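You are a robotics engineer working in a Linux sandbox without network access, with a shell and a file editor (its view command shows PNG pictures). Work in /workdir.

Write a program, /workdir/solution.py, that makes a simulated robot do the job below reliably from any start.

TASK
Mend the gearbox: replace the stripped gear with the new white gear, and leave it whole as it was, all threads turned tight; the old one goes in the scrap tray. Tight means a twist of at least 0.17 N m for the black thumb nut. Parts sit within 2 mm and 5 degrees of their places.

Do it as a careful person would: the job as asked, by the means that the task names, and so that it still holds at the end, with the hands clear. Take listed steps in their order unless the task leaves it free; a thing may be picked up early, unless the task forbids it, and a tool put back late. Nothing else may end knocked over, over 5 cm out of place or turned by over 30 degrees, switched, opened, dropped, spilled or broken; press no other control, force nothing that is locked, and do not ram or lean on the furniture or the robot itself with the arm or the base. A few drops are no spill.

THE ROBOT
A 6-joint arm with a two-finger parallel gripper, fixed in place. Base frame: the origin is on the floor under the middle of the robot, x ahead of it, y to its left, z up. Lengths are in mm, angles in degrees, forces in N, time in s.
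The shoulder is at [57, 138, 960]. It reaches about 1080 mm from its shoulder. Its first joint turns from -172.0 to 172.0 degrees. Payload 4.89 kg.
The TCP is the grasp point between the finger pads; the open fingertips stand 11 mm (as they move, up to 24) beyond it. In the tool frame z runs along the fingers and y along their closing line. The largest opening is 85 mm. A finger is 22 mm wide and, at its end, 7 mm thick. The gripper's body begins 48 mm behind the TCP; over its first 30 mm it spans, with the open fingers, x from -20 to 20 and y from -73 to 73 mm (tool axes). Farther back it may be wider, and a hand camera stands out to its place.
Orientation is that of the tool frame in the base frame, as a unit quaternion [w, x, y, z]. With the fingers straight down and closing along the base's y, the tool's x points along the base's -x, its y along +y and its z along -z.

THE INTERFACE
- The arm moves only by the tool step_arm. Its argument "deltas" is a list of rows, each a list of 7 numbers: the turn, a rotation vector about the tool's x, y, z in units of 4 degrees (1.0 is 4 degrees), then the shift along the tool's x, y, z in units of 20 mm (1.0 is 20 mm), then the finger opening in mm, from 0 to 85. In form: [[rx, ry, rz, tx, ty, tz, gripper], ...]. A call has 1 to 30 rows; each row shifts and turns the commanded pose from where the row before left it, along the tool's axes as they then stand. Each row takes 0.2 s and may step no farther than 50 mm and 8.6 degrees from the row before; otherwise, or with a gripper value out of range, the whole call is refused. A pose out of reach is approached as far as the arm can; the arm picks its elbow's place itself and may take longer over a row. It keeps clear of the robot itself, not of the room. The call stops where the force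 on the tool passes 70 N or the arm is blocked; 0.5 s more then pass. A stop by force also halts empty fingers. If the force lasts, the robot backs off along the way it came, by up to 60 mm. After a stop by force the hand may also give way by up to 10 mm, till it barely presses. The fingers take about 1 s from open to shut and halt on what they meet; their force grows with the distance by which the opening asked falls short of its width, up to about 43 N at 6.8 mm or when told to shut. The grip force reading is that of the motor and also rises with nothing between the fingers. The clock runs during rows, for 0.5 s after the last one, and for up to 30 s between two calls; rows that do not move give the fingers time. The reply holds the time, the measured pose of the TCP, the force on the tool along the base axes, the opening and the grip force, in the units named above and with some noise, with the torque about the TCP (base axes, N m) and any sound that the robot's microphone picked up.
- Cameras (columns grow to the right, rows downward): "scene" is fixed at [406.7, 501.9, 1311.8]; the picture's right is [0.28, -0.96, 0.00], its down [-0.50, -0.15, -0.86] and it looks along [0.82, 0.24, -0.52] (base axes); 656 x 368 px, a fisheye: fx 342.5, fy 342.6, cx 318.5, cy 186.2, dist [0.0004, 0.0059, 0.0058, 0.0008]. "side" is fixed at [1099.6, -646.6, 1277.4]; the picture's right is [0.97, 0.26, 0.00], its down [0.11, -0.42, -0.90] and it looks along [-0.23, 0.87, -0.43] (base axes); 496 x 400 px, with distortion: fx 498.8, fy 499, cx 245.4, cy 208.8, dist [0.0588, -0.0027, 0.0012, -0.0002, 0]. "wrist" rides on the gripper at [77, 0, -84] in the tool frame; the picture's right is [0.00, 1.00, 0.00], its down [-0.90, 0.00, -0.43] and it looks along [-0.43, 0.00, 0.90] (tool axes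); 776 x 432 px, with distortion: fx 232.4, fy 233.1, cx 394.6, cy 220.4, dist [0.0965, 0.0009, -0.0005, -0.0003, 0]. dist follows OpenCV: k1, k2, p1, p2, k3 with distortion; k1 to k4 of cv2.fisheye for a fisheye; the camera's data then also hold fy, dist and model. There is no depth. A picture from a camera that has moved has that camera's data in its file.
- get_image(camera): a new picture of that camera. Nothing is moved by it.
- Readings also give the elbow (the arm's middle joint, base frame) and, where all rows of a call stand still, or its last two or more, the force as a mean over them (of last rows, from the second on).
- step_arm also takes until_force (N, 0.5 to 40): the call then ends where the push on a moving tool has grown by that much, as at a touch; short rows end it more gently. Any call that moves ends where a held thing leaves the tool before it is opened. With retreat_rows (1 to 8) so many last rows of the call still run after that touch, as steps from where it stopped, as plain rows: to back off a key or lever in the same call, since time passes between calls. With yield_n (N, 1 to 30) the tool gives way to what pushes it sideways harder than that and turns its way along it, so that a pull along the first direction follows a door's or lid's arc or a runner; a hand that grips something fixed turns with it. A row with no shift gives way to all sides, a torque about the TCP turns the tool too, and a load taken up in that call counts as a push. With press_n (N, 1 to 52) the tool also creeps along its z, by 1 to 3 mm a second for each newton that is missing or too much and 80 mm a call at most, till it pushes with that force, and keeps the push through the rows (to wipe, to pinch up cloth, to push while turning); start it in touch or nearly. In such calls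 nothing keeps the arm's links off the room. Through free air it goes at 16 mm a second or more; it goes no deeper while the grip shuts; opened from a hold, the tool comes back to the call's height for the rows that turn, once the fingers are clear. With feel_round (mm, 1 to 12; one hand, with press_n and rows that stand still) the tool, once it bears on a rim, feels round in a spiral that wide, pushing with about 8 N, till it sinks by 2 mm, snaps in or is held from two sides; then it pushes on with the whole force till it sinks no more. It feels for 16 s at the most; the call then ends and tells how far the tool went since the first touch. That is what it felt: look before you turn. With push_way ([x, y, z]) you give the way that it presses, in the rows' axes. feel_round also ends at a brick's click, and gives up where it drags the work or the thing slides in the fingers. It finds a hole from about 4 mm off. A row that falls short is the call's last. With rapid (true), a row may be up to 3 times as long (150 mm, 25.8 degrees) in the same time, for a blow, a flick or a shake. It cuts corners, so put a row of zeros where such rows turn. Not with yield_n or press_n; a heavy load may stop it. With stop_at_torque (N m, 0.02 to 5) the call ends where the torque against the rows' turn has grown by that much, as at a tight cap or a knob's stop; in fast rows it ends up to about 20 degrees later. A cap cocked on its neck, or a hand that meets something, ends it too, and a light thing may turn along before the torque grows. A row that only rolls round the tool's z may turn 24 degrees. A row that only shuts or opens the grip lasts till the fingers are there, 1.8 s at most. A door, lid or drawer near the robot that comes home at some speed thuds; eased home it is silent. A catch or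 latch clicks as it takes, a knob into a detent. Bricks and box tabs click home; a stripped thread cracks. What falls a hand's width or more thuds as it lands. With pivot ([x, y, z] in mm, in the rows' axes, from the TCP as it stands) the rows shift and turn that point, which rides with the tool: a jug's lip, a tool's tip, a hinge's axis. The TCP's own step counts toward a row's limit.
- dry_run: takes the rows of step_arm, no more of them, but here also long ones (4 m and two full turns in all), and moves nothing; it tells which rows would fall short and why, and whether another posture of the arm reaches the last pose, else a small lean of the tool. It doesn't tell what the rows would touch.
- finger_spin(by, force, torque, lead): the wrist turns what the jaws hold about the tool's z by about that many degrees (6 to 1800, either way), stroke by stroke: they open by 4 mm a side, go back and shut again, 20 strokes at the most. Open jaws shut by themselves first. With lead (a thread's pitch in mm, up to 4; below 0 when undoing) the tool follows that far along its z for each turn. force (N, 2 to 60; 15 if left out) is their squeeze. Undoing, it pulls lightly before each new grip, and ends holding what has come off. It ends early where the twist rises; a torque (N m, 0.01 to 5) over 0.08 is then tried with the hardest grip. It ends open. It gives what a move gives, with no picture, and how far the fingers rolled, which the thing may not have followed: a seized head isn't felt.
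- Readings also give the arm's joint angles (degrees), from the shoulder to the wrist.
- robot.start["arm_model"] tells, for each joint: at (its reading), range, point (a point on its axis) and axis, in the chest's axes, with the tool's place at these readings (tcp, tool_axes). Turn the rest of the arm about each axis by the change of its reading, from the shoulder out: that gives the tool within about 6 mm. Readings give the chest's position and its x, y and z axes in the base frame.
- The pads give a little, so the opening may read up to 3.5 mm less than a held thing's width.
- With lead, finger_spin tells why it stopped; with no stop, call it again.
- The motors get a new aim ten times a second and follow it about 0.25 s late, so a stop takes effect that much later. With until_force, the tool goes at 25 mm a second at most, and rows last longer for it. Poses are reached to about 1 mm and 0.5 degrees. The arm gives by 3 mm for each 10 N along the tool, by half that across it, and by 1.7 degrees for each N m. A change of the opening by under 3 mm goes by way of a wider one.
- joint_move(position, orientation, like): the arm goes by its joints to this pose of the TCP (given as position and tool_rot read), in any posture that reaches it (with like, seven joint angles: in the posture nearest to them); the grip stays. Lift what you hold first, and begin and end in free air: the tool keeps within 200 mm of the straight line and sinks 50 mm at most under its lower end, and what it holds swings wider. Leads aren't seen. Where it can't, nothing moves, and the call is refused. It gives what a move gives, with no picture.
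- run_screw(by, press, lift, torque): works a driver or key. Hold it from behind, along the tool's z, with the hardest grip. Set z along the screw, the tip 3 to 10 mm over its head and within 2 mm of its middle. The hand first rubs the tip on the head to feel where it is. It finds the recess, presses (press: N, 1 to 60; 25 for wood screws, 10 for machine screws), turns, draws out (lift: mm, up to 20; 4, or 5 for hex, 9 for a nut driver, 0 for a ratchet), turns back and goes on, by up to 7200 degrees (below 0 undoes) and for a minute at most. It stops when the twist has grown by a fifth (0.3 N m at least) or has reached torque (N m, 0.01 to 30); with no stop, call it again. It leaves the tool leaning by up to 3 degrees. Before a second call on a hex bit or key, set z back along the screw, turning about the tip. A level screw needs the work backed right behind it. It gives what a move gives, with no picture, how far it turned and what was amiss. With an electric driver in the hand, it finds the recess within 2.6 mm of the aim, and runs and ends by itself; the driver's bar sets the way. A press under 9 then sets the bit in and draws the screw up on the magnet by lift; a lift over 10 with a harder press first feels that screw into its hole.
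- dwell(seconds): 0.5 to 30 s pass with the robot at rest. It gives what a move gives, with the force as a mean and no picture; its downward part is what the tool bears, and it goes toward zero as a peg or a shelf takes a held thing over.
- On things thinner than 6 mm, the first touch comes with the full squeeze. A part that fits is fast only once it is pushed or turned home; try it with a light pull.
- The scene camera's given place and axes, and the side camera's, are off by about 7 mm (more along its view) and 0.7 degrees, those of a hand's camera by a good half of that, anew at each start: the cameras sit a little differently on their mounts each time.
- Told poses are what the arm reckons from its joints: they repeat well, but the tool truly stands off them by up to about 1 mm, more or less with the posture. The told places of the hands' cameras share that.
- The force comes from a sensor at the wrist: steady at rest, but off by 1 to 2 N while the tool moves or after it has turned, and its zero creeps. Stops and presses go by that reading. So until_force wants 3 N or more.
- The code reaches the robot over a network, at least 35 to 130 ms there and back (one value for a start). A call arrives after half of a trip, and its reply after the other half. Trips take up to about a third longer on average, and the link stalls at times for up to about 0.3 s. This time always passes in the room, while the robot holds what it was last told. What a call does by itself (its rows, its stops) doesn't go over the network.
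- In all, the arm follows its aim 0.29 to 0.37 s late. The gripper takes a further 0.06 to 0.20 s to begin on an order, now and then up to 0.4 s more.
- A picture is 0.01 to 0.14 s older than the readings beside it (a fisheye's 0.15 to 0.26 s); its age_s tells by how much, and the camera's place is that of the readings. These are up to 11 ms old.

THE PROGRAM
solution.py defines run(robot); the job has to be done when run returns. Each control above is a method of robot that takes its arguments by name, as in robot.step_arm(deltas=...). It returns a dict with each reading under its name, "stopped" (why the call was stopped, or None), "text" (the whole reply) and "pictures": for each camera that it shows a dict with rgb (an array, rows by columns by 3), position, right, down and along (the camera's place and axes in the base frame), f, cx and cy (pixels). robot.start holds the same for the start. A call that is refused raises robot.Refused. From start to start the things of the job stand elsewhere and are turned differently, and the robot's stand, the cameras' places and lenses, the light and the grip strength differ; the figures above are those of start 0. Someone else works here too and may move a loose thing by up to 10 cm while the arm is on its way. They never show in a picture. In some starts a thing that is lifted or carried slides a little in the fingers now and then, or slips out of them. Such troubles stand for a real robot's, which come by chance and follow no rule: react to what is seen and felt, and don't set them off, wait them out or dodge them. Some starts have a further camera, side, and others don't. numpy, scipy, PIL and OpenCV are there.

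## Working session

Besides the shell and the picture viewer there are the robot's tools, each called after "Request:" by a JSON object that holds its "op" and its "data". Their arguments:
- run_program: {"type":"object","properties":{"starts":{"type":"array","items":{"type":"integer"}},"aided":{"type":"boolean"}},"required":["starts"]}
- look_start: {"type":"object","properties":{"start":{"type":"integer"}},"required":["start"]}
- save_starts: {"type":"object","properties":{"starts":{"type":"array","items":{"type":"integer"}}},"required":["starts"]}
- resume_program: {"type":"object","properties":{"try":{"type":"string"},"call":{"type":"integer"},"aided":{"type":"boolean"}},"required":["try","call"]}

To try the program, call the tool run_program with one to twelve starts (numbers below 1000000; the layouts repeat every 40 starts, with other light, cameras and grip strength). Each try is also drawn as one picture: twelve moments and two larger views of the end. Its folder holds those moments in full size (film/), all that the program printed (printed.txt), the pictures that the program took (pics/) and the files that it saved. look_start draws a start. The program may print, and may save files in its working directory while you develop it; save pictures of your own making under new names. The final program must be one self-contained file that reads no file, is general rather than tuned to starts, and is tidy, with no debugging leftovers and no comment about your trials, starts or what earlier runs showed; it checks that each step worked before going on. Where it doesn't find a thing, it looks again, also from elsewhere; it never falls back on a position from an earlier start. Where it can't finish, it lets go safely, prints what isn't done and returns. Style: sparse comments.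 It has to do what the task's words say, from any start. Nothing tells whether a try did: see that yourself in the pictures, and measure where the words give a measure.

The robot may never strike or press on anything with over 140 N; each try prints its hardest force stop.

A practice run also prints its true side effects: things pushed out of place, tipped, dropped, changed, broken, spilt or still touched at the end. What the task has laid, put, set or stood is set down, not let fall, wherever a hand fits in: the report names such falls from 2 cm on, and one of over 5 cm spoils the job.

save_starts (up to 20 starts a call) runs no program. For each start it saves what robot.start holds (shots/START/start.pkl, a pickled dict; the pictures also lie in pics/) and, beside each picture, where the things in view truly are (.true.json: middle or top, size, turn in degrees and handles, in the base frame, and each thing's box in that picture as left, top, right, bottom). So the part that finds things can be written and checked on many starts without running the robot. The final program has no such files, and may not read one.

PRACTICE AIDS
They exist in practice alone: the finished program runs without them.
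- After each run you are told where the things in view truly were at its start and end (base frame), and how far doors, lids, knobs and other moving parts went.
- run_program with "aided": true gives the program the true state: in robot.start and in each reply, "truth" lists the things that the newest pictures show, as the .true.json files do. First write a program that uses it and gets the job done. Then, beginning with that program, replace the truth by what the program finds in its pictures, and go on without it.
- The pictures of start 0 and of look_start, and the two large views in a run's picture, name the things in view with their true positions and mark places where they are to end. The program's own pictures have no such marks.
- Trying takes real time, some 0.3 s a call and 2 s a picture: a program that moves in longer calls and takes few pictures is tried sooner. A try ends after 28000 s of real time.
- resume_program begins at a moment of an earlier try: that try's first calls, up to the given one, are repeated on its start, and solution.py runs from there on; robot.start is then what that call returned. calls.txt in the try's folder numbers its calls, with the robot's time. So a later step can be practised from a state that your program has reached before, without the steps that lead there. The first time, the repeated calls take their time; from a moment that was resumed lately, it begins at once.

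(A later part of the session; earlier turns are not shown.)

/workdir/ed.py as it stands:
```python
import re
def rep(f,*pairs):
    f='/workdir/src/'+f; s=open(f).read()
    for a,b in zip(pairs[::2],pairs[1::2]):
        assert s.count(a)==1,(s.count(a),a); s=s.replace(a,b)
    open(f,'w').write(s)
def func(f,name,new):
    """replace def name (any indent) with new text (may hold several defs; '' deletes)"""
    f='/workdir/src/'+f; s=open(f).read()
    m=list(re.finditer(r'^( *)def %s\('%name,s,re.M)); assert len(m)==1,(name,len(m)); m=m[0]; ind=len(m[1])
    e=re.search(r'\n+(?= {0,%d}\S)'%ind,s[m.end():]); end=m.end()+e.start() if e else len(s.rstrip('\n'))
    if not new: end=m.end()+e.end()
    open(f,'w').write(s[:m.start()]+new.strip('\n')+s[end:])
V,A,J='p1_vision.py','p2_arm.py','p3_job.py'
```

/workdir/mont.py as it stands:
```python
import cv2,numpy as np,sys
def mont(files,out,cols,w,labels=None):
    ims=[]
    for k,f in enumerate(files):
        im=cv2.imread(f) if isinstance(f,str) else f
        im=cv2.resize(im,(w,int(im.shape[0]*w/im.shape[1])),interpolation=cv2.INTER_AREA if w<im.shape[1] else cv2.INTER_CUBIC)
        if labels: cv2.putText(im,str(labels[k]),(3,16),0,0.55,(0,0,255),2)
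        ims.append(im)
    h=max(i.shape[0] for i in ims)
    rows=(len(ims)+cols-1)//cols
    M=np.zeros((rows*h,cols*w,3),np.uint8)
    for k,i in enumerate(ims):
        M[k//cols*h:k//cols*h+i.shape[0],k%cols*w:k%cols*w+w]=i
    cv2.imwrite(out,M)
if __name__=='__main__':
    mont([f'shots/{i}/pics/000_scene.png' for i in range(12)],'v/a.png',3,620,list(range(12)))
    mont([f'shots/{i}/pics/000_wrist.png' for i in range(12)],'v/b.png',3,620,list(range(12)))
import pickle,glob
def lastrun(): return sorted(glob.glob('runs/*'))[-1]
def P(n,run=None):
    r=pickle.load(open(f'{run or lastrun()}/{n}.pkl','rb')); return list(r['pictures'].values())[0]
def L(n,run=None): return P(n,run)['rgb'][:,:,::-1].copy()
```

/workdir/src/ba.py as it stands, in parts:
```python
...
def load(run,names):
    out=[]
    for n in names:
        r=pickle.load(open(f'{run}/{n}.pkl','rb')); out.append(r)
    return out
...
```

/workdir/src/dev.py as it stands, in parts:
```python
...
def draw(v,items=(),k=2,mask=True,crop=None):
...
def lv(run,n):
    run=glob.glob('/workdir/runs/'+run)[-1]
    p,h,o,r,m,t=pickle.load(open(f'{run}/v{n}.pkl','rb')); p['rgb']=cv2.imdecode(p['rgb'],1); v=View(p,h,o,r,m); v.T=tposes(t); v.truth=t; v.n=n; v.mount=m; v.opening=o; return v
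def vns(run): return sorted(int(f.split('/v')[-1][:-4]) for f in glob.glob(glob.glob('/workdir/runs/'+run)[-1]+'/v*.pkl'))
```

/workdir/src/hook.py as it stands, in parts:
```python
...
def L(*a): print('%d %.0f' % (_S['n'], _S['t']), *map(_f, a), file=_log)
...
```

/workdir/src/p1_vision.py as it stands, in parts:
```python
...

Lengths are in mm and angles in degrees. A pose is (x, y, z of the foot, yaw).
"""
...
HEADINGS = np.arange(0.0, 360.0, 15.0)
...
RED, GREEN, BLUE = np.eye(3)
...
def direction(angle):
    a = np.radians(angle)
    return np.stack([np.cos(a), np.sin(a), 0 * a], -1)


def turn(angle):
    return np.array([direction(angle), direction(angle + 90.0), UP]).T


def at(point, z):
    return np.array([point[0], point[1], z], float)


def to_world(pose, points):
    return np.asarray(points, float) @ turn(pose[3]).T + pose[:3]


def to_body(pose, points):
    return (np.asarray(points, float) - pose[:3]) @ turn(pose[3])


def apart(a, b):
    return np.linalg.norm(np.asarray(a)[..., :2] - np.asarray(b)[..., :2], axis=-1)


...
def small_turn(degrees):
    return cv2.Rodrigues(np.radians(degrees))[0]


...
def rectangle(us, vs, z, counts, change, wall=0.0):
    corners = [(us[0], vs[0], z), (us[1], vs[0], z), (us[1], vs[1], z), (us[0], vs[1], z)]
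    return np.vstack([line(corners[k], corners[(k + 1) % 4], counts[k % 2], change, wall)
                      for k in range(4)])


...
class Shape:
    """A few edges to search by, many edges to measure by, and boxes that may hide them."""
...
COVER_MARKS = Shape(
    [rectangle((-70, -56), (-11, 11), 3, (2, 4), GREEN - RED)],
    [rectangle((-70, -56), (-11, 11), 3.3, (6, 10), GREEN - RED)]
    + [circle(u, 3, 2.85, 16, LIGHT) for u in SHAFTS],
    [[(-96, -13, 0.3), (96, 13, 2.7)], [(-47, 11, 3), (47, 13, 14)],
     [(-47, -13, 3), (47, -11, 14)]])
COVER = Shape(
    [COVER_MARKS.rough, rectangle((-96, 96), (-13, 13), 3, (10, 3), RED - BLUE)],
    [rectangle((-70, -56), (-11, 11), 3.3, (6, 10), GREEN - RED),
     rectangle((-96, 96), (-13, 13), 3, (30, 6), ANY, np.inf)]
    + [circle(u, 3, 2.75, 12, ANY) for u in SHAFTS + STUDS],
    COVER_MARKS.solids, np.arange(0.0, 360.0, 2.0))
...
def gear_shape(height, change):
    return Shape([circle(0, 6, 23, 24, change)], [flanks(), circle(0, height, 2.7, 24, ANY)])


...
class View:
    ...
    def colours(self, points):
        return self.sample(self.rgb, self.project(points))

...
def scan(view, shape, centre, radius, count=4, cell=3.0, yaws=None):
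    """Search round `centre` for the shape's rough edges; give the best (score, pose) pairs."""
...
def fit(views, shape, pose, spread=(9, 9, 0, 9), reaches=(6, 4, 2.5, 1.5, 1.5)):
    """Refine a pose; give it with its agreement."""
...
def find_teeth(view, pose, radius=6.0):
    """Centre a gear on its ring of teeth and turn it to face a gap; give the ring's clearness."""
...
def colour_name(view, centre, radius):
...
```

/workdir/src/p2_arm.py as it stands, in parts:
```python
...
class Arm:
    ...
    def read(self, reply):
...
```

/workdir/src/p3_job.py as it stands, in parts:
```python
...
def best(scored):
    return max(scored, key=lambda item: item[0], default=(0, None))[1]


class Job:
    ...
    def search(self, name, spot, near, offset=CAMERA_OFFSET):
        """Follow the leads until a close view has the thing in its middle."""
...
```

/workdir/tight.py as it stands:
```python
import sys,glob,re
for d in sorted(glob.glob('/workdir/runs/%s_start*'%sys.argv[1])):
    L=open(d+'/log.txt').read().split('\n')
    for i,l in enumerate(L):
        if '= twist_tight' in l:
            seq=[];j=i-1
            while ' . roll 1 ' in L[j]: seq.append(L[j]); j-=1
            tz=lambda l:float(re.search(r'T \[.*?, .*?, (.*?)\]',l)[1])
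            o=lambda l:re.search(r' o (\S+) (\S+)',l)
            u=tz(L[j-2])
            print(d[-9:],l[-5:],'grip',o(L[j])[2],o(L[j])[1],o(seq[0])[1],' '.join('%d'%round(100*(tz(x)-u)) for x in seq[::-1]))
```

```bash
cd /workdir; python tight.py 024; cat src/dev.py; grep -v "      \. " runs/024_start48/log.txt | grep -n -i "blue\|STEP\|search\|parking" | tail -22 | cut -c1-200
```

```text
4_start49  True grip 44.90 23.50 23.50 37 35 41
4_start49  True grip 44.90 23.10 23.10 26 26 26
4_start50  True grip 38.80 23.20 23.20 9 10 18 24 27 31
4_start50  True grip 38.40 23.20 23.20 14 12 17 15 23 21 22 28
4_start51  True grip 35.60 23.50 23.50 13 17 17 20 28 35
4_start51  True grip 35.50 23.20 23.20 20 20 22 30 32
4_start52  True grip 43.70 23.00 23.00 10 15 6 19 12 18 27 27 32
4_start52  True grip 43.60 23.00 23.00 16 15 16 23 24 23 37
4_start54  True grip 43.80 23.00 23.00 12 12 13 22 19 26 33
4_start54  True grip 43.70 23.80 23.80 23 25 33
4_start55  True grip 38.80 23.20 23.20 10 16 9 13 17 18 25 31 29
4_start55  True grip 38.80 24.00 23.20 13 15 16 12 13 18 21 23 25 36
4_start56  True grip 43.00 24.00 23.00 13 17 19 21 20 12 21 21 27 29
4_start56  True grip 42.80 23.00 23.00 11 11 17 5 19 18 23 26 26
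4_start57  True grip 43.80 23.40 23.40 15 19 22 27 27 31
4_start57  True grip 44.40 23.10 23.10 16 22 17 27 30 32
4_start59  True grip 41.90 23.20 23.20 18 19 25 28 32
4_start59  True grip 41.10 24.00 23.20 9 15 19 19 18 23 22 21 32 40
import sys,pickle,glob,json,time; sys.path.insert(0,'/workdir')
for f in sorted(glob.glob('/workdir/src/p[0-9]_*.py')): exec(compile(open(f).read(),f,'exec'))
from mont import mont
np.set_printoptions(suppress=True,linewidth=200,precision=2)
def tposes(truth):
    T={}
    for t in truth:
        if 'foot_top_z' in t: T[t['name']+('2' if t['name'] in T else '')]=np.array([*t['centre'][:2],t['foot_top_z'][0],t['yaw']],float)
    return T
def draw(v,items=(),k=2,mask=True,crop=None):
    im=v.rgb[:,:,::-1].copy()
    if mask: im[v.open==0]=im[v.open==0]*0.7+[0,60,0]
    im=cv2.resize(im,None,fx=k,fy=k,interpolation=cv2.INTER_CUBIC).clip(0,255).astype(np.uint8)
    for sh,p in items:
        rows=sh.seen_from(to_body(p,v.eye)); W=to_world(p,rows[:,:3])
        for q in v.project(W[v.shows(W)]): cv2.circle(im,tuple(int(x) for x in np.rint(q*k+(k-1)/2)),1+k//3,(0,0,255),-1)
        m=Match(v,sh,p,2)
        for q,e in zip(v.project(to_world(p,m.points)),m.errors(p)): cv2.circle(im,tuple(int(x) for x in np.rint(q*k+(k-1)/2)),1+k//3,(0,255,0) if abs(e)<.9 else (255,0,255),-1)
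    if crop is not None:
        c=v.project(np.array(crop[0][:3]))*k; im=cv2.getRectSubPix(im,(int(crop[1]*k),int(crop[1]*k)),(float(c[0]),float(c[1])))
    return im
def lv(run,n):
    run=glob.glob('/workdir/runs/'+run)[-1]
    p,h,o,r,m,t=pickle.load(open(f'{run}/v{n}.pkl','rb')); p['rgb']=cv2.imdecode(p['rgb'],1); v=View(p,h,o,r,m); v.T=tposes(t); v.truth=t; v.n=n; v.mount=m; v.opening=o; return v
def vns(run): return sorted(int(f.split('/v')[-1][:-4]) for f in glob.glob(glob.glob('/workdir/runs/'+run)[-1]+'/v*.pkl'))
184:173 343 > transfer blue gear park
185:173 343 > take_out blue gear
189:185 361 > park blue gear
190:185 361   = floor_room blue gear -> [[0. 0. 0. ... 0. 0. 0.]
197:185 361   = parking_place blue gear False -> [506.08 675.44 754.   309.12]
198:185 361   = floor_room blue gear -> [[0. 0. 0. ... 0. 0. 0.]
205:185 361   = parking_place blue gear False -> [506.08 675.44 754.   309.12]
206:190 374   = set_down blue gear 754.00 5 -> True
207:190 374   = park blue gear -> True
208:190 374 STEP 6
215:202 392 > search scrap tray spot_tray [813.72 348.23 750.    50.77]
216:204 395   = search scrap tray spot_tray [813.72 348.23 750.    50.77] -> (v204 [818.68 353.2  750.    50.41])
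218:209 407 > search scrap tray spot_tray [818.68 353.2  750.    50.41]
219:211 410   = search scrap tray spot_tray [818.68 353.2  750.    50.41] -> (v211 [819.08 352.79 750.    51.12])
222:211 410 STEP 7
225:211 410 > search white gear f [509.1  763.   752.     3.25] 77.00
226:213 414   = search white gear f [509.1  763.   752.     3.25] -> (v213 [511.3  767.4  752.     2.67])
247:235 447 STEP 8
248:235 447 > transfer blue gear fit_part
249:235 447 > pick_up blue gear
250:235 447 > search blue gear f [506.56 675.76 754.2  308.46] 77.00
251:265 485 !! Stuck the blue gear is nowhere in sight@search:857 (blue gear)
```

```bash
cd /workdir && awk '/STEP 3/{c=1} c' runs/024_start53/log.txt | head -48 | cut -c1-190; grep -v "      \. " runs/024_start58/log.txt | grep -n -i "green\|STEP 9" | tail -14 | cut -c1-200
```

```text
135 298 STEP 3
135 298 > transfer cover park
135 298 > take_out cover
136 301       . go 10 (691.10 442.10 885.30) q6 -11.60 F [3.37, -4.24, 0.54] T [0.59, 0.6, 0.04] o 40.00 0.00  
137 301   = fit (v137) S248 [661.02 419.24 750.   306.74] -> ([661.05 419.28 749.89 306.96] 1.00)
137 301   = track_frame -> v137
138 304       . go 8 (661.10 419.40 871.20) q6 77.50 F [0.9, -2.4, -0.2] T [0.34, 0.16, 0.01] o 40.00 0.10  
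139 304   = frame_stands v139 -> True
140 305       . lower 3 (661.20 419.40 861.20) q6 77.50 F [0.3, 0.0, -0.4] T [0.01, 0.04, 0.0] o 40.00 0.10  
141 307       . lower 7 (661.10 419.20 842.70) q6 77.50 F [-0.4, 0.4, 0.8] T [-0.05, -0.05, -0.01] o 40.00 0.00  
142 309       . grip 1 (661.20 419.30 842.90) q6 77.50 F [-0.44, 0.57, 0.54] T [-0.03, -0.05, 0.0] o 25.90 44.00  
143 310       . take_out 3 (661.10 419.40 854.00) q6 77.50 F [0.1, -0.1, -1.4] T [0.01, 0.01, -0.01] o 25.90 43.50  
144 312       . level 2 (660.80 419.20 885.60) q6 77.50 F [0.0, 0.0, -0.5] T [0.0, 0.0, 0.0] o 25.90 0.10  
144 312 > park cover
144 312   = floor_room cover -> [[0. 0. 0. ... 0. 0. 0.]
 [0. 0. 0. ... 0. 0. 0.]
 [0. 0. 0. ... 0. 0. 0.]
 ...
 [0. 0. 0. ... 0. 0. 0.]
 [0. 0. 0. ... 0. 0. 0.]
 [0. 0. 0. ... 0. 0. 0.]]
144 312   = parking_place cover False -> [709.05 557.28 750.   321.96]
144 312   = floor_room cover -> [[0. 0. 0. ... 0. 0. 0.]
 [0. 0. 0. ... 0. 0. 0.]
 [0. 0. 0. ... 0. 0. 0.]
 ...
 [0. 0. 0. ... 0. 0. 0.]
 [0. 0. 0. ... 0. 0. 0.]
 [0. 0. 0. ... 0. 0. 0.]]
144 312   = parking_place cover False -> [709.05 557.28 750.   321.96]
145 313       . go 7 (665.60 435.80 886.20) q6 76.60 F [-0.7, -0.1, -0.4] T [0.08, -0.08, -0.01] o 0.00 35.40 row 3: the held thing left the tool; the commande 
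145 313 !! Lost @park:1103 (cover)
146 314       . grip 1 (665.60 433.00 885.70) q6 77.10 F [0.17, 0.02, -0.41] T [-0.01, -0.01, 0.0] o 40.00 0.00  
147 315       . level 1 (665.60 433.00 885.70) q6 77.10 F [-0.1, 0.11, -0.48] T [-0.01, 0.0, 0.0] o 40.00 0.00  
148 317       . go 7 (691.40 439.00 885.20) q6 -11.60 F [2.31, -2.76, -0.41] T [0.36, 0.37, 0.03] o 40.00 0.10  
149 317   = fit (v149) S168 [661.05 419.28 750.   306.96] -> ([661.26 419.26 750.18 307.05] 0.88)
149 317   = track_frame 90.00 -> v149
149 317   = fit (v149) S164 [661.26 419.26 817.   307.05] -> ([661.46 419.46 817.81 307.23] 0.51)
149 317   = fit (v149) S164 [661.26 419.26 824.   307.05] -> ([661.48 419.35 822.69 308.05] 0.50)
150 319       . go 5 (698.80 416.30 885.20) q6 26.20 F [1.2, -1.77, -0.27] T [0.22, 0.14, 0.01] o 40.00 0.00  
151 319   = fit (v151) S168 [661.26 419.26 750.   307.05] -> ([661.39 419.11 750.38 307.06] 0.93)
151 319   = track_frame 50.00 -> v151
151 319   = fit (v151) S164 [661.39 419.11 817.   307.06] -> ([661.32 419.54 815.64 306.85] 0.58)
151 319   = fit (v151) S164 [661.39 419.11 820.5  307.06] -> ([661.74 419.25 818.91 307.62] 0.58)
151 319   = is_home cover -> False
151 319 > pick_up cover
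151 319 > search cover f [665.47 435.81 860.3  308.86] 40
152 322       . go 6 (675.60 396.90 885.30) q6 97.90 F [-0.62, 0.52, -0.31] T [-0.04, -0.17, -0.02] o 41.90 0.00  
157:153 318 > transfer green gear park
158:153 318 > take_out green gear
162:165 336 > park green gear
163:165 336   = floor_room green gear -> [[0. 0. 0. ... 0. 0. 0.]
170:165 336   = parking_place green gear False -> [591.82 595.87 754.   324.16]
171:165 336   = floor_room green gear -> [[0. 0. 0. ... 0. 0. 0.]
178:165 336   = parking_place green gear False -> [591.82 595.87 754.   324.16]
179:170 349   = set_down green gear 754.00 5 -> True
180:170 349   = park green gear -> True
299:280 530 STEP 9
300:280 530 > transfer green gear fit_part
301:280 530 > pick_up green gear
302:280 530 > search green gear f [591.42 595.87 754.1  324.16] 77.00
303:308 566 !! Stuck the green gear is nowhere in sight@search:857 (green gear)
```

```bash
cd /workdir && cat mont.py; cat > /tmp/a.py <<'EOF'
exec(open('/workdir/src/dev.py').read())
ims=[]
for run,n0 in (('024_start48',235),('024_start58',280)):
    ns=[n for n in vns(run) if n>n0][:2]
    for n in ns: ims.append(draw(lv(run,n),k=1,mask=False))
for n in (149,151): ims.append(draw(lv('024_start53',n),k=1,mask=False))
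cv2.imwrite('/workdir/v/a.png',np.vstack([np.hstack(ims[i:i+2]) for i in (0,2,4)]))
EOF
python /tmp/a.py
```

```text
import cv2,numpy as np,sys
def mont(files,out,cols,w,labels=None):
    ims=[]
    for k,f in enumerate(files):
        im=cv2.imread(f) if isinstance(f,str) else f
        im=cv2.resize(im,(w,int(im.shape[0]*w/im.shape[1])),interpolation=cv2.INTER_AREA if w<im.shape[1] else cv2.INTER_CUBIC)
        if labels: cv2.putText(im,str(labels[k]),(3,16),0,0.55,(0,0,255),2)
        ims.append(im)
    h=max(i.shape[0] for i in ims)
    rows=(len(ims)+cols-1)//cols
    M=np.zeros((rows*h,cols*w,3),np.uint8)
    for k,i in enumerate(ims):
        M[k//cols*h:k//cols*h+i.shape[0],k%cols*w:k%cols*w+w]=i
    cv2.imwrite(out,M)
if __name__=='__main__':
    mont([f'shots/{i}/pics/000_scene.png' for i in range(12)],'v/a.png',3,620,list(range(12)))
    mont([f'shots/{i}/pics/000_wrist.png' for i in range(12)],'v/b.png',3,620,list(range(12)))
import pickle,glob
def lastrun(): return sorted(glob.glob('runs/*'))[-1]
def P(n,run=None):
    r=pickle.load(open(f'{run or lastrun()}/{n}.pkl','rb')); return list(r['pictures'].values())[0]
def L(n,run=None): return P(n,run)['rgb'][:,:,::-1].copy()
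```

View /workdir/v/a.png

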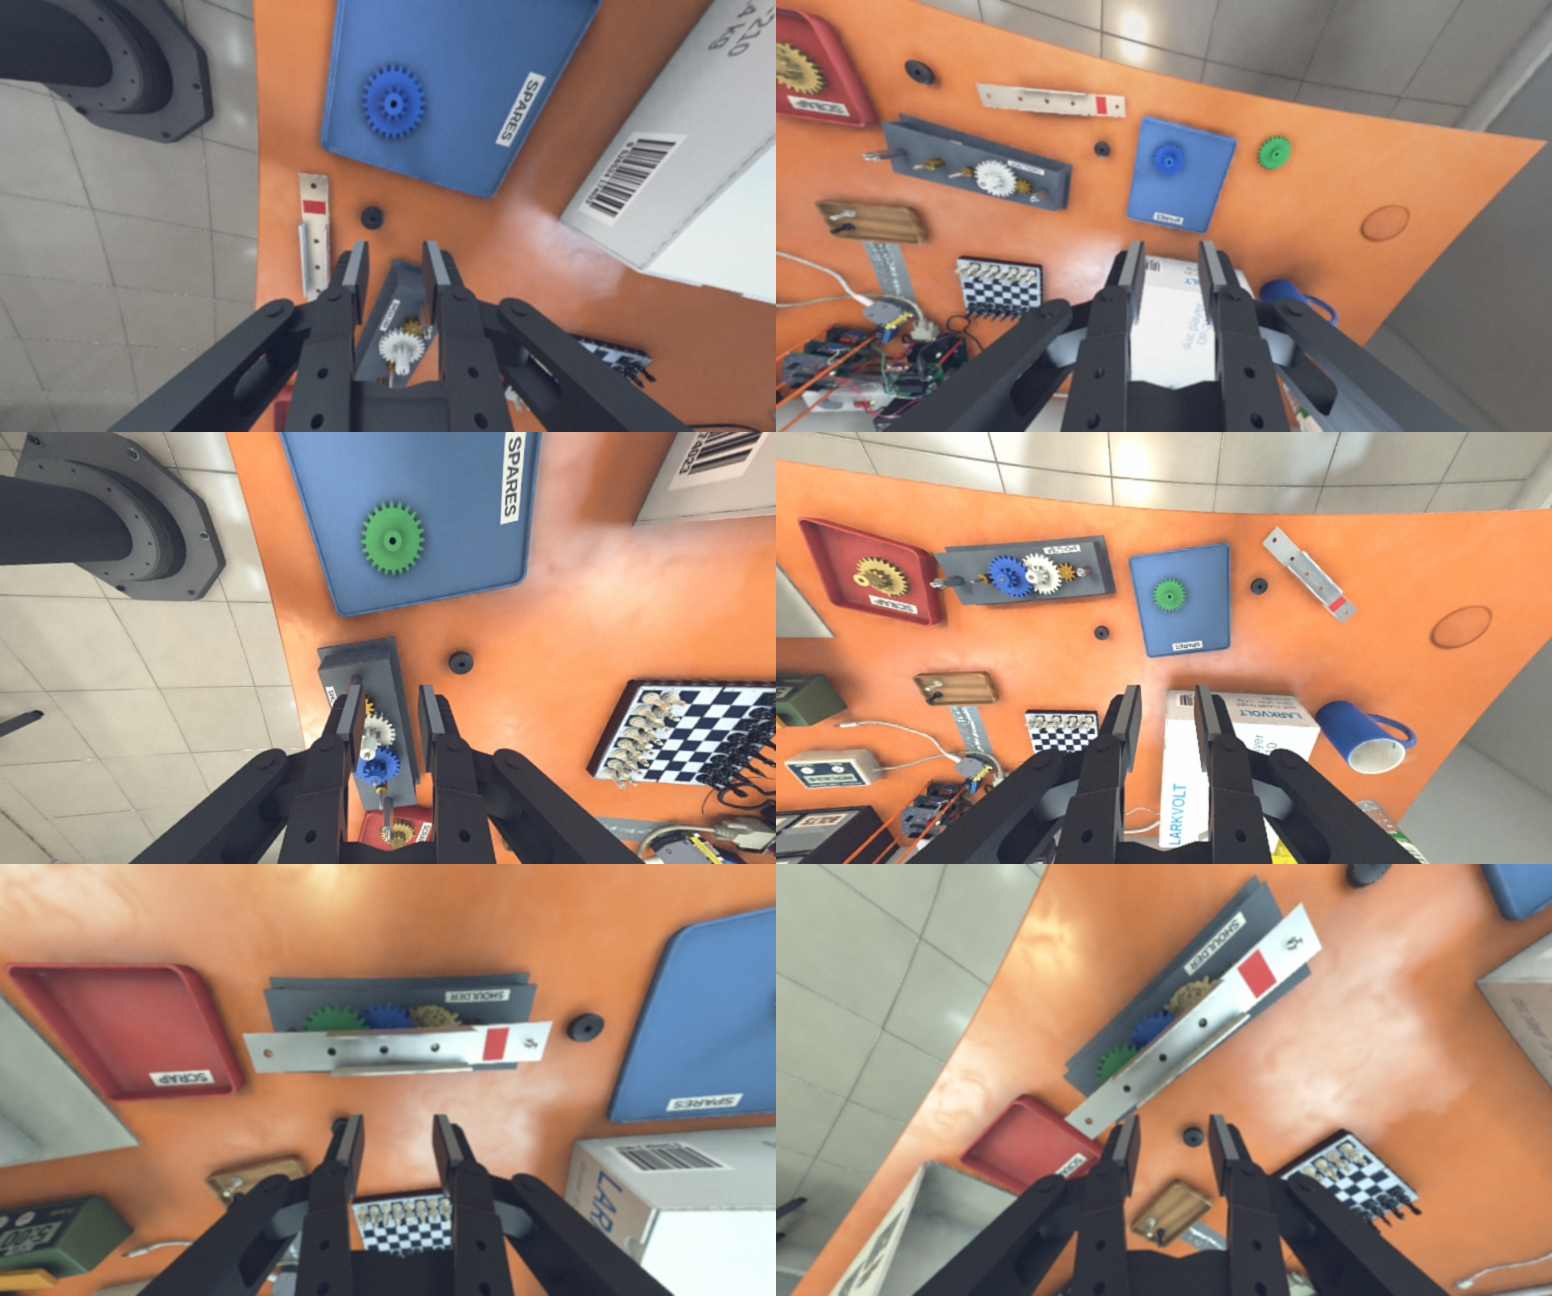

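```bash
cd /workdir && cat > slips.py <<'EOF'
import sys,glob,re
for d in sorted(glob.glob('/workdir/runs/%s*_start*'%(sys.argv[1] if len(sys.argv)>1 else ''))):
    try: L=open(d+'/log.txt').read().split('\n')
    except: continue
    for i,l in enumerate(L):
        if '!! Lost' in l or '!! Askew' in l:
            c=[x for x in L[:i] if '      . ' in x][-3:]
            slip=any('left the tool' in x for x in c)
            print(d[14:],l[:70],'SLIP' if slip else '')
            if slip or 'take_out' in l:
                for x in c: print('     ',re.sub(r' +',' ',x)[:190])
EOF
python slips.py | grep -v "Askew @pick_up.*white"
```

```text
015_start3 271 460 !! Askew @bring_over:987 (white gear) 
015_start3 345 561 !! Askew @bring_over:987 (green gear) 
015_start3 367 593 !! Askew @bring_over:987 (green gear) 
015_start3 387 621 !! Askew @bring_over:987 (green gear) 
015_start3 409 652 !! Askew @bring_over:987 (green gear) 
015_start3 430 682 !! Askew @bring_over:987 (green gear) 
016_start12 308 495 !! Lost @track_frame:788 () SLIP
      305 493 . grip 1 (712.00 498.20 776.00) q6 68.00 F [-0.22, -0.12, -0.49] T [-0.04, -0.03, -0.01] o 25.80 41.00 
      307 494 . level 5 (712.00 498.10 886.10) q6 68.00 F [-0.5, 0.3, -1.3] T [-0.03, -0.07, -0.02] o 0.00 23.70 
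      308 495 . go 7 (711.70 498.00 886.30) q6 67.90 F [-0.3, 0.2, 0.1] T [-0.05, -0.03, -0.02] o 0.00 33.20 row 1: the held thing left the tool; the commande 
016_start15 415 658 !! Askew @bring_over:1006 (thumb nut-85) 
016_start15 420 666 !! Lost @set_down:942 (thumb nut-85) 
016_start17 249 410 !! Lost @close_on:833 (blue gear) 
016_start7 340 529 !! Askew @bring_over:1006 (thumb nut+85) 
016_start7 441 694 !! Askew @bring_over:1006 (thumb nut-85) 
016_start7 464 729 !! Askew @bring_over:1006 (thumb nut-85) 
016_start9 344 562 !! Askew @bring_over:1006 (thumb nut+85) 
016_start9 436 717 !! Lost @close_on:833 (thumb nut-85) 
017_start16 138 275 !! Lost @park:1065 (right thumb nut) SLIP
      136 270 . lower 21 (763.50 324.60 878.80) q6 118.10 F [0.7, 2.4, -8.1] T [-0.02, 0.0, -0.02] o 23.20 36.80 row 4: the force on the tool changed by as much a 
      137 271 . level 1 (763.60 324.90 886.20) q6 118.20 F [0.0, 1.5, -7.9] T [-0.12, -0.08, 0.0] o 23.20 36.90 
      138 275 . go 18 (438.90 695.50 890.70) q6 154.80 F [-1.0, 0.9, -0.3] T [-0.12, -0.05, -0.01] o 0.00 29.60 row 17: the held thing left the tool; the command 
017_start16 139 276 !! Lost @withdraw:1217 () SLIP
      137 271 . level 1 (763.60 324.90 886.20) q6 118.20 F [0.0, 1.5, -7.9] T [-0.12, -0.08, 0.0] o 23.20 36.90 
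      138 275 . go 18 (438.90 695.50 890.70) q6 154.80 F [-1.0, 0.9, -0.3] T [-0.12, -0.05, -0.01] o 0.00 29.60 row 17: the held thing left the tool; the command 
      139 276 . level 2 (440.70 693.20 915.90) q6 154.70 F [0.1, 0.4, 0.2] T [-0.06, 0.05, 0.02] o 0.00 29.50 
017_start19 311 567 !! Askew @bring_over:1094 (right thumb nut) 
017_start19 329 601 !! Askew @bring_over:1094 (right thumb nut) 
017_start20 343 635 !! Askew @fit_part:1126 (cover) 
017_start22 211 398 !! Askew @bring_over:1094 (white gear) 
017_start25 214 389 !! Askew @bring_over:1094 (white gear) 
017_start27 290 504 !! Lost @pick_up:1028 (cover) 
017_start27 341 574 !! Askew @fit_part:1126 (cover) 
018_start16 269 528 !! Askew @bring_over:1122 (blue gear) 
018_start18 438 799 !! Lost @close_on:963 (left thumb nut) 
018_start28 316 566 !! Askew @bring_over:1122 (right thumb nut) 
018_start31 259 495 !! Askew @bring_over:1122 (blue gear) 
018_start31 278 527 !! Askew @bring_over:1122 (blue gear) 
018_start31 296 557 !! Askew @bring_over:1122 (blue gear) 
018_start31 317 592 !! Askew @bring_over:1122 (blue gear) 
018_start31 341 629 !! Askew @bring_over:1122 (blue gear) 
018_start31 365 666 !! Askew @bring_over:1122 (blue gear) 
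018_start31 387 701 !! Askew @bring_over:1122 (blue gear) 
018_start31 409 736 !! Askew @bring_over:1122 (blue gear) 
018_start33 305 564 !! Askew @bring_over:1122 (cover) 
018_start35 255 474 !! Askew @bring_over:1122 (blue gear) 
018_start35 301 547 !! Askew @bring_over:1122 (green gear) 
018_start35 321 581 !! Askew @bring_over:1122 (green gear) 
018_start35 339 614 !! Askew @bring_over:1122 (green gear) 
018_start35 357 648 !! Askew @bring_over:1122 (green gear) 
018_start35 370 673 !! Lost @pick_up:1052 (green gear) 
019_start31 325 599 !! Lost @pick_up:1065 (right thumb nut) 
019_start45 320 587 !! Askew @bring_over:1136 (cover) 
019_start45 341 626 !! Askew @bring_over:1136 (cover) 
024_start52 149 295 !! Lost @take_out:1017 (cover) SLIP
      147 293 . grip 1 (590.30 456.20 843.20) q6 99.20 F [0.2, 0.04, 0.39] T [-0.08, -0.04, 0.0] o 25.90 43.20 
      148 294 . take_out 3 (590.30 456.40 854.40) q6 99.20 F [-0.5, -0.3, -0.6] T [0.05, -0.08, -0.02] o 25.60 1.00 
      149 295 . level 2 (590.10 456.00 874.00) q6 99.20 F [-0.4, 0.0, 0.0] T [0.0, -0.05, 0.0] o 0.00 31.80 row 2: the held thing left the tool; the commande 
024_start53 145 313 !! Lost @park:1103 (cover) SLIP
      143 310 . take_out 3 (661.10 419.40 854.00) q6 77.50 F [0.1, -0.1, -1.4] T [0.01, 0.01, -0.01] o 25.90 43.50 
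      144 312 . level 2 (660.80 419.20 885.60) q6 77.50 F [0.0, 0.0, -0.5] T [0.0, 0.0, 0.0] o 25.90 0.10 
      145 313 . go 7 (665.60 435.80 886.20) q6 76.60 F [-0.7, -0.1, -0.4] T [0.08, -0.08, -0.01] o 0.00 35.40 row 3: the held thing left the tool; the commande 
024_start56 289 538 !! Lost @pick_up:1065 (green gear) 
```

```bash
cd /workdir && cat > /tmp/a.py <<'EOF'
import glob,re
for d in sorted(glob.glob('/workdir/runs/*_start*')):
    try: L=[l for l in open(d+'/log.txt').read().split('\n') if '      . ' in l]
    except: continue
    for i,l in enumerate(L):
        m=re.search(r' o (\S+) (\S+)',l)
        if m and float(m[1])<27 and float(m[2])<28: print(d[14:],re.sub(r' +',' ',l)[:150])
EOF
python /tmp/a.py | head -30; grep -h -i "sound\|heard\|thud" runs/02*/log.txt runs/01[6-9]*/log.txt | cut -c1-220 | head; grep -n "TRUE gearbox cover" runs/016_start12/log.txt | cut -c1-120
```

```text
015_start3 343 558 . level 5 (870.90 315.80 885.10) q6 -79.50 F [0.2, 0.2, -0.5] T [-0.02, 0.03, 0.0] o 13.60 19.60 
016_start12 307 494 . level 5 (712.00 498.10 886.10) q6 68.00 F [-0.5, 0.3, -1.3] T [-0.03, -0.07, -0.02] o 0.00 23.70 
017_start22 184 354 . level 1 (710.70 456.60 886.10) q6 75.50 F [0.4, -0.1, -0.4] T [0.02, 0.02, -0.02] o 14.10 8.00 
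024_start52 148 294 . take_out 3 (590.30 456.40 854.40) q6 99.20 F [-0.5, -0.3, -0.6] T [0.05, -0.08, -0.02] o 25.60 1.00 
024_start53 144 312 . level 2 (660.80 419.20 885.60) q6 77.50 F [0.0, 0.0, -0.5] T [0.0, 0.0, 0.0] o 25.90 0.10 
024_start58 165 336 . level 2 (754.10 416.10 885.60) q6 56.90 F [-0.4, 0.1, -0.5] T [-0.01, -0.07, -0.02] o 14.00 27.40 
5:3 4    TRUE gearbox cover (591.0, 456.0, 817.0, -70.0, 0)
234:152 277    TRUE gearbox cover (591.0, 456.0, 859.0, -70.0, 0)
240:154 279    TRUE gearbox cover (712.0, 498.0, 859.0, -40.0, 0)
250:161 291    TRUE gearbox cover (712.0, 498.0, 750.0, -40.0, 0)
497:312 499    TRUE gearbox cover (726.0, 515.0, 750.0, -41.0, 0)
517:323 512    TRUE gearbox cover (726.0, 516.0, 750.0, -40.0, 0)
523:326 517    TRUE gearbox cover (627.0, 469.0, 859.0, 20.0, 0)
527:328 519    TRUE gearbox cover (591.0, 457.0, 858.0, -70.0, 0)
533:330 522    TRUE gearbox cover (627.0, 470.0, 859.0, 20.0, 0)
537:332 524    TRUE gearbox cover (592.0, 457.0, 859.0, -70.0, 0)
543:334 527    TRUE gearbox cover (627.0, 470.0, 859.0, 20.0, 0)
547:336 529    TRUE gearbox cover (592.0, 457.0, 859.0, -70.0, 0)
566:345 541    TRUE gearbox cover (592.0, 456.0, 817.0, -70.0, 0)
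796:506 812    TRUE gearbox cover (592.0, 457.0, 817.0, -70.0, 0)
```

```bash
cd /workdir && grep -n "STEP\|take_out [0-9]" runs/024_start50/log.txt | cut -c1-70 | head -20; python - <<'EOF'
import pickle
t=pickle.load(open('/workdir/runs/019_start42/v3.pkl','rb'))[-1] if 0 else None
exec(open('/workdir/src/dev.py').read())
v=lv('019_start42',vns('019_start42')[8]); print([t for t in v.truth if 'cover' in t['name']])
EOF
```

```text
1:0 0 STEP 0
87:25 39 STEP 1
143:75 152       . take_out 2 (630.70 422.70 869.10) q6 -167.80 F [0.0
169:81 167 STEP 2
225:131 279       . take_out 2 (800.40 407.70 869.20) q6 -167.70 F [-0
251:137 293 STEP 3
265:148 308       . take_out 3 (715.60 415.90 853.60) q6 27.40 F [0.0,
291:154 321 STEP 4
302:162 333       . take_out 7 (761.60 411.10 859.30) q6 25.80 F [0.1,
328:168 348 STEP 5
342:179 363       . take_out 9 (727.50 413.80 867.40) q6 27.00 F [-0.2
368:185 377 STEP 6
382:196 394       . take_out 11 (692.20 417.00 869.90) q6 28.50 F [-0.
403:206 414 STEP 7
452:236 460 STEP 8
496:261 499 STEP 9
540:288 538 STEP 10
595:317 580 STEP 11
697:397 718 STEP 12
802:480 861 STEP 13
[{'name': 'gearbox cover', 'centre': [771.0, 470.0, 824.0], 'size': [192.0, 26.0, 14.0], 'yaw': -61.0, 'tilt': 0, 'foot_top_z': [817.0, 831.0]}]
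```

```bash
cd /workdir && cat > /tmp/e.py <<'EOF'
import sys; sys.path.insert(0,'/workdir')
from ed import *
rep(V,'''def to_world(pose, points):
    return np.asarray(points, float) @ turn(pose[3]).T + pose[:3]
''','''def axes_of(pose):
    return turn(pose[3]) @ small_turn([*pose[4:], 0.0]) if len(pose) > 4 else turn(pose[3])


def to_world(pose, points):
    return np.asarray(points, float) @ axes_of(pose).T + pose[:3]
''',"- pose[:3]) @ turn(pose[3])","- pose[:3]) @ axes_of(pose)",
"Lengths are in mm and angles in degrees. A pose is (x, y, z of the foot, yaw).","Lengths are in mm and angles in degrees. A pose is (x, y, z of the foot, yaw); that of a\ntilted thing goes on with its roll and pitch.")
EOF
python /tmp/e.py; cat > /tmp/a.py <<'EOF'
exec(open('/workdir/src/dev.py').read())
for run,n0,h,c in (('024_start48',235,21,(507,676)),('024_start58',280,13,(592,596))):
    ns=[n for n in vns(run) if n>n0][:2]
    for n in ns:
        v=lv(run,n); p=at(c,760)
        print(run,n,[np.median(v.colours(p+r*direction(HEADINGS)),axis=0).round() for r in (19,27,40)])
        for ch in (RED,RED-BLUE,RED+GREEN-BLUE,2*GREEN-BLUE,2*(RED+GREEN-BLUE),RED+BLUE-2*GREEN,RED-GREEN):
            s=scan(v,gear_shape(h,ch),at(c,752),120,6)
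            print('  ',ch,['%.2f@%.0f'%(a,apart(b,p)) for a,b in s])
        print('  teeth',find_teeth(v,np.r_[c,752,0]),colour_name(v,p,18))
S=Shape([COVER_MARKS.rough,COVER_MARKS.rough,rectangle((-96, 96), (-13, 13), 3, (10, 3), -BLUE)],[COVER.fine],COVER.solids,COVER.yaws)
ims=[]
for n in [n for n in vns('024_start53') if n>145][:3]:
    v=lv('024_start53',n); R=[]
    for z in (55,65,72):
        t=time.time(); r,p=scan(v,S,np.array([661,419,750+z]),60,1)[0]
        q,s=fit([v],S,np.r_[p,0,0],(9,9,9,9,15,9),(9,6,4,2.5,1.5,1.5)); print(n,z,'%.2f'%r,p,q,'%.2f'%s,'%.2f'%(time.time()-t)); R.append((s,q))
    ims.append(draw(v,[(S,best(R))],k=2,crop=(best(R),380)))
cv2.imwrite('/workdir/v/a.png',np.hstack(ims[:2]))
EOF
python /tmp/a.py
```

```text
024_start48 237 [array([ 59.,  98., 191.], dtype=float32), array([ 65.,  94., 142.], dtype=float32), array([ 81., 115., 169.], dtype=float32)]
   [1. 0. 0.] ['0.48@48', '0.48@101', '0.46@132', '0.42@93', '0.40@105', '0.40@101']
   [ 1.  0. -1.] ['0.94@0', '0.55@101', '0.55@51', '0.49@111', '0.40@102', '0.39@37']
   [ 1.  1. -1.] ['0.93@0', '0.57@132', '0.57@106', '0.55@101', '0.54@54', '0.46@95']
   [ 0.  2. -1.] ['0.83@0', '0.46@48', '0.41@132', '0.40@101', '0.40@156', '0.39@93']
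   [ 2.  2. -2.] ['0.99@0', '0.74@106', '0.67@132', '0.66@100', '0.63@54', '0.58@101']
   [ 1. -2.  1.] ['0.26@111', '0.26@45', '0.25@106', '0.23@92', '0.22@126', '0.20@136']
   [ 1. -1.  0.] ['0.49@48', '0.47@99', '0.41@111', '0.32@93', '0.31@52', '0.31@105']
  teeth (array([506.6 , 676.  , 752.  ,  -6.39]), np.float64(0.9979204863017318)) blue
024_start48 239 [array([ 60., 105., 201.], dtype=float32), array([ 78., 113., 171.], dtype=float32), array([ 95., 136., 198.], dtype=float32)]
   [1. 0. 0.] ['0.55@101', '0.52@86', '0.52@118', '0.51@48', '0.43@3', '0.40@105']
   [ 1.  0. -1.] ['0.95@0', '0.62@101', '0.58@119', '0.57@51', '0.56@85', '0.47@105']
   [ 1.  1. -1.] ['0.95@0', '0.63@103', '0.58@89', '0.57@118', '0.54@48', '0.51@111']
   [ 0.  2. -1.] ['0.88@0', '0.52@99', '0.52@86', '0.51@51', '0.48@118', '0.45@108']
   [ 2.  2. -2.] ['1.00@0', '0.74@111', '0.72@100', '0.67@103', '0.64@130', '0.64@89']
   [ 1. -2.  1.] ['0.25@42', '0.24@95', '0.23@94', '0.22@136', '0.22@145', '0.21@109']
   [ 1. -1.  0.] ['0.54@99', '0.51@85', '0.50@48', '0.50@121', '0.33@111', '0.33@104']
  teeth (array([506.6 , 676.8 , 752.  ,  -5.94]), np.float64(0.42722264085611317)) blue
024_start58 282 [array([ 93., 170., 108.], dtype=float32), array([ 87., 116., 137.], dtype=float32), array([100., 130., 166.], dtype=float32)]
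   [1. 0. 0.] ['0.54@122', '0.51@157', '0.50@94', '0.49@157', '0.49@163', '0.49@60']
   [ 1.  0. -1.] ['0.58@51', '0.51@94', '0.50@105', '0.47@163', '0.44@47', '0.43@44']
   [ 1.  1. -1.] ['0.63@123', '0.56@163', '0.54@104', '0.53@60', '0.53@157', '0.52@94']
   [ 0.  2. -1.] ['0.54@122', '0.51@157', '0.51@157', '0.48@163', '0.47@94', '0.45@103']
   [ 2.  2. -2.] ['0.84@123', '0.67@100', '0.64@157', '0.61@163', '0.61@63', '0.59@156']
   [ 1. -2.  1.] ['0.99@0', '0.31@12', '0.30@15', '0.29@13', '0.29@12', '0.26@12']
   [ 1. -1.  0.] ['0.94@0', '0.49@54', '0.48@95', '0.44@105', '0.38@124', '0.34@122']
  teeth (array([591.6 , 596.6 , 752.  ,  -5.36]), np.float64(1.0934830044458286)) green
024_start58 284 [array([103., 190., 126.], dtype=float32), array([ 99., 135., 157.], dtype=float32), array([120., 155., 201.], dtype=float32)]
   [1. 0. 0.] ['0.59@104', '0.58@146', '0.55@124', '0.54@92', '0.52@87', '0.52@129']
   [ 1.  0. -1.] ['0.63@51', '0.61@104', '0.61@134', '0.60@92', '0.57@114', '0.56@124']
   [ 1.  1. -1.] ['0.64@153', '0.63@104', '0.60@140', '0.57@93', '0.57@92', '0.56@124']
   [ 0.  2. -1.] ['0.57@159', '0.57@146', '0.54@104', '0.53@124', '0.52@124', '0.52@92']
   [ 2.  2. -2.] ['0.84@139', '0.70@159', '0.70@146', '0.69@106', '0.68@100', '0.65@110']
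   [ 1. -2.  1.] ['1.00@0', '0.39@13', '0.38@13', '0.37@12', '0.37@12', '0.37@13']
   [ 1. -1.  0.] ['0.95@0', '0.54@54', '0.53@124', '0.53@92', '0.50@104', '0.49@115']
  teeth (array([592.2 , 597.  , 752.  ,  -5.61]), np.float64(0.9367486307312177)) green
149 55 0.86 [661. 425. 805. 308.] [662.88 423.16 813.01 308.9   -0.8    0.19] 0.67 0.12
149 65 0.83 [661. 422. 815. 310.] [661.76 419.62 821.17 307.59  -2.33  -2.84] 0.98 0.11
149 72 0.88 [664. 419. 822. 308.] [661.59 419.58 821.63 307.44  -2.2   -3.25] 0.99 0.13
151 55 0.81 [661. 422. 805. 308.] [662.54 420.65 815.37 308.13  -0.31   0.11] 0.62 0.13
151 65 0.78 [664. 422. 815. 308.] [661.83 419.37 821.61 307.48  -2.22  -3.09] 0.96 0.12
151 72 0.86 [664. 419. 822. 308.] [661.81 419.33 821.63 307.46  -2.42  -3.08] 0.96 0.13
153 55 0.72 [658. 416. 805. 306.] [660.95 418.99 818.23 307.    -6.39  -0.2 ] 0.70 0.11
153 65 0.76 [658. 419. 815. 306.] [661.56 419.47 821.63 307.6   -3.21  -2.8 ] 0.95 0.11
153 72 0.81 [661. 416. 822. 306.] [661.61 419.48 821.7  307.5   -4.09  -2.72] 0.93 0.12
```

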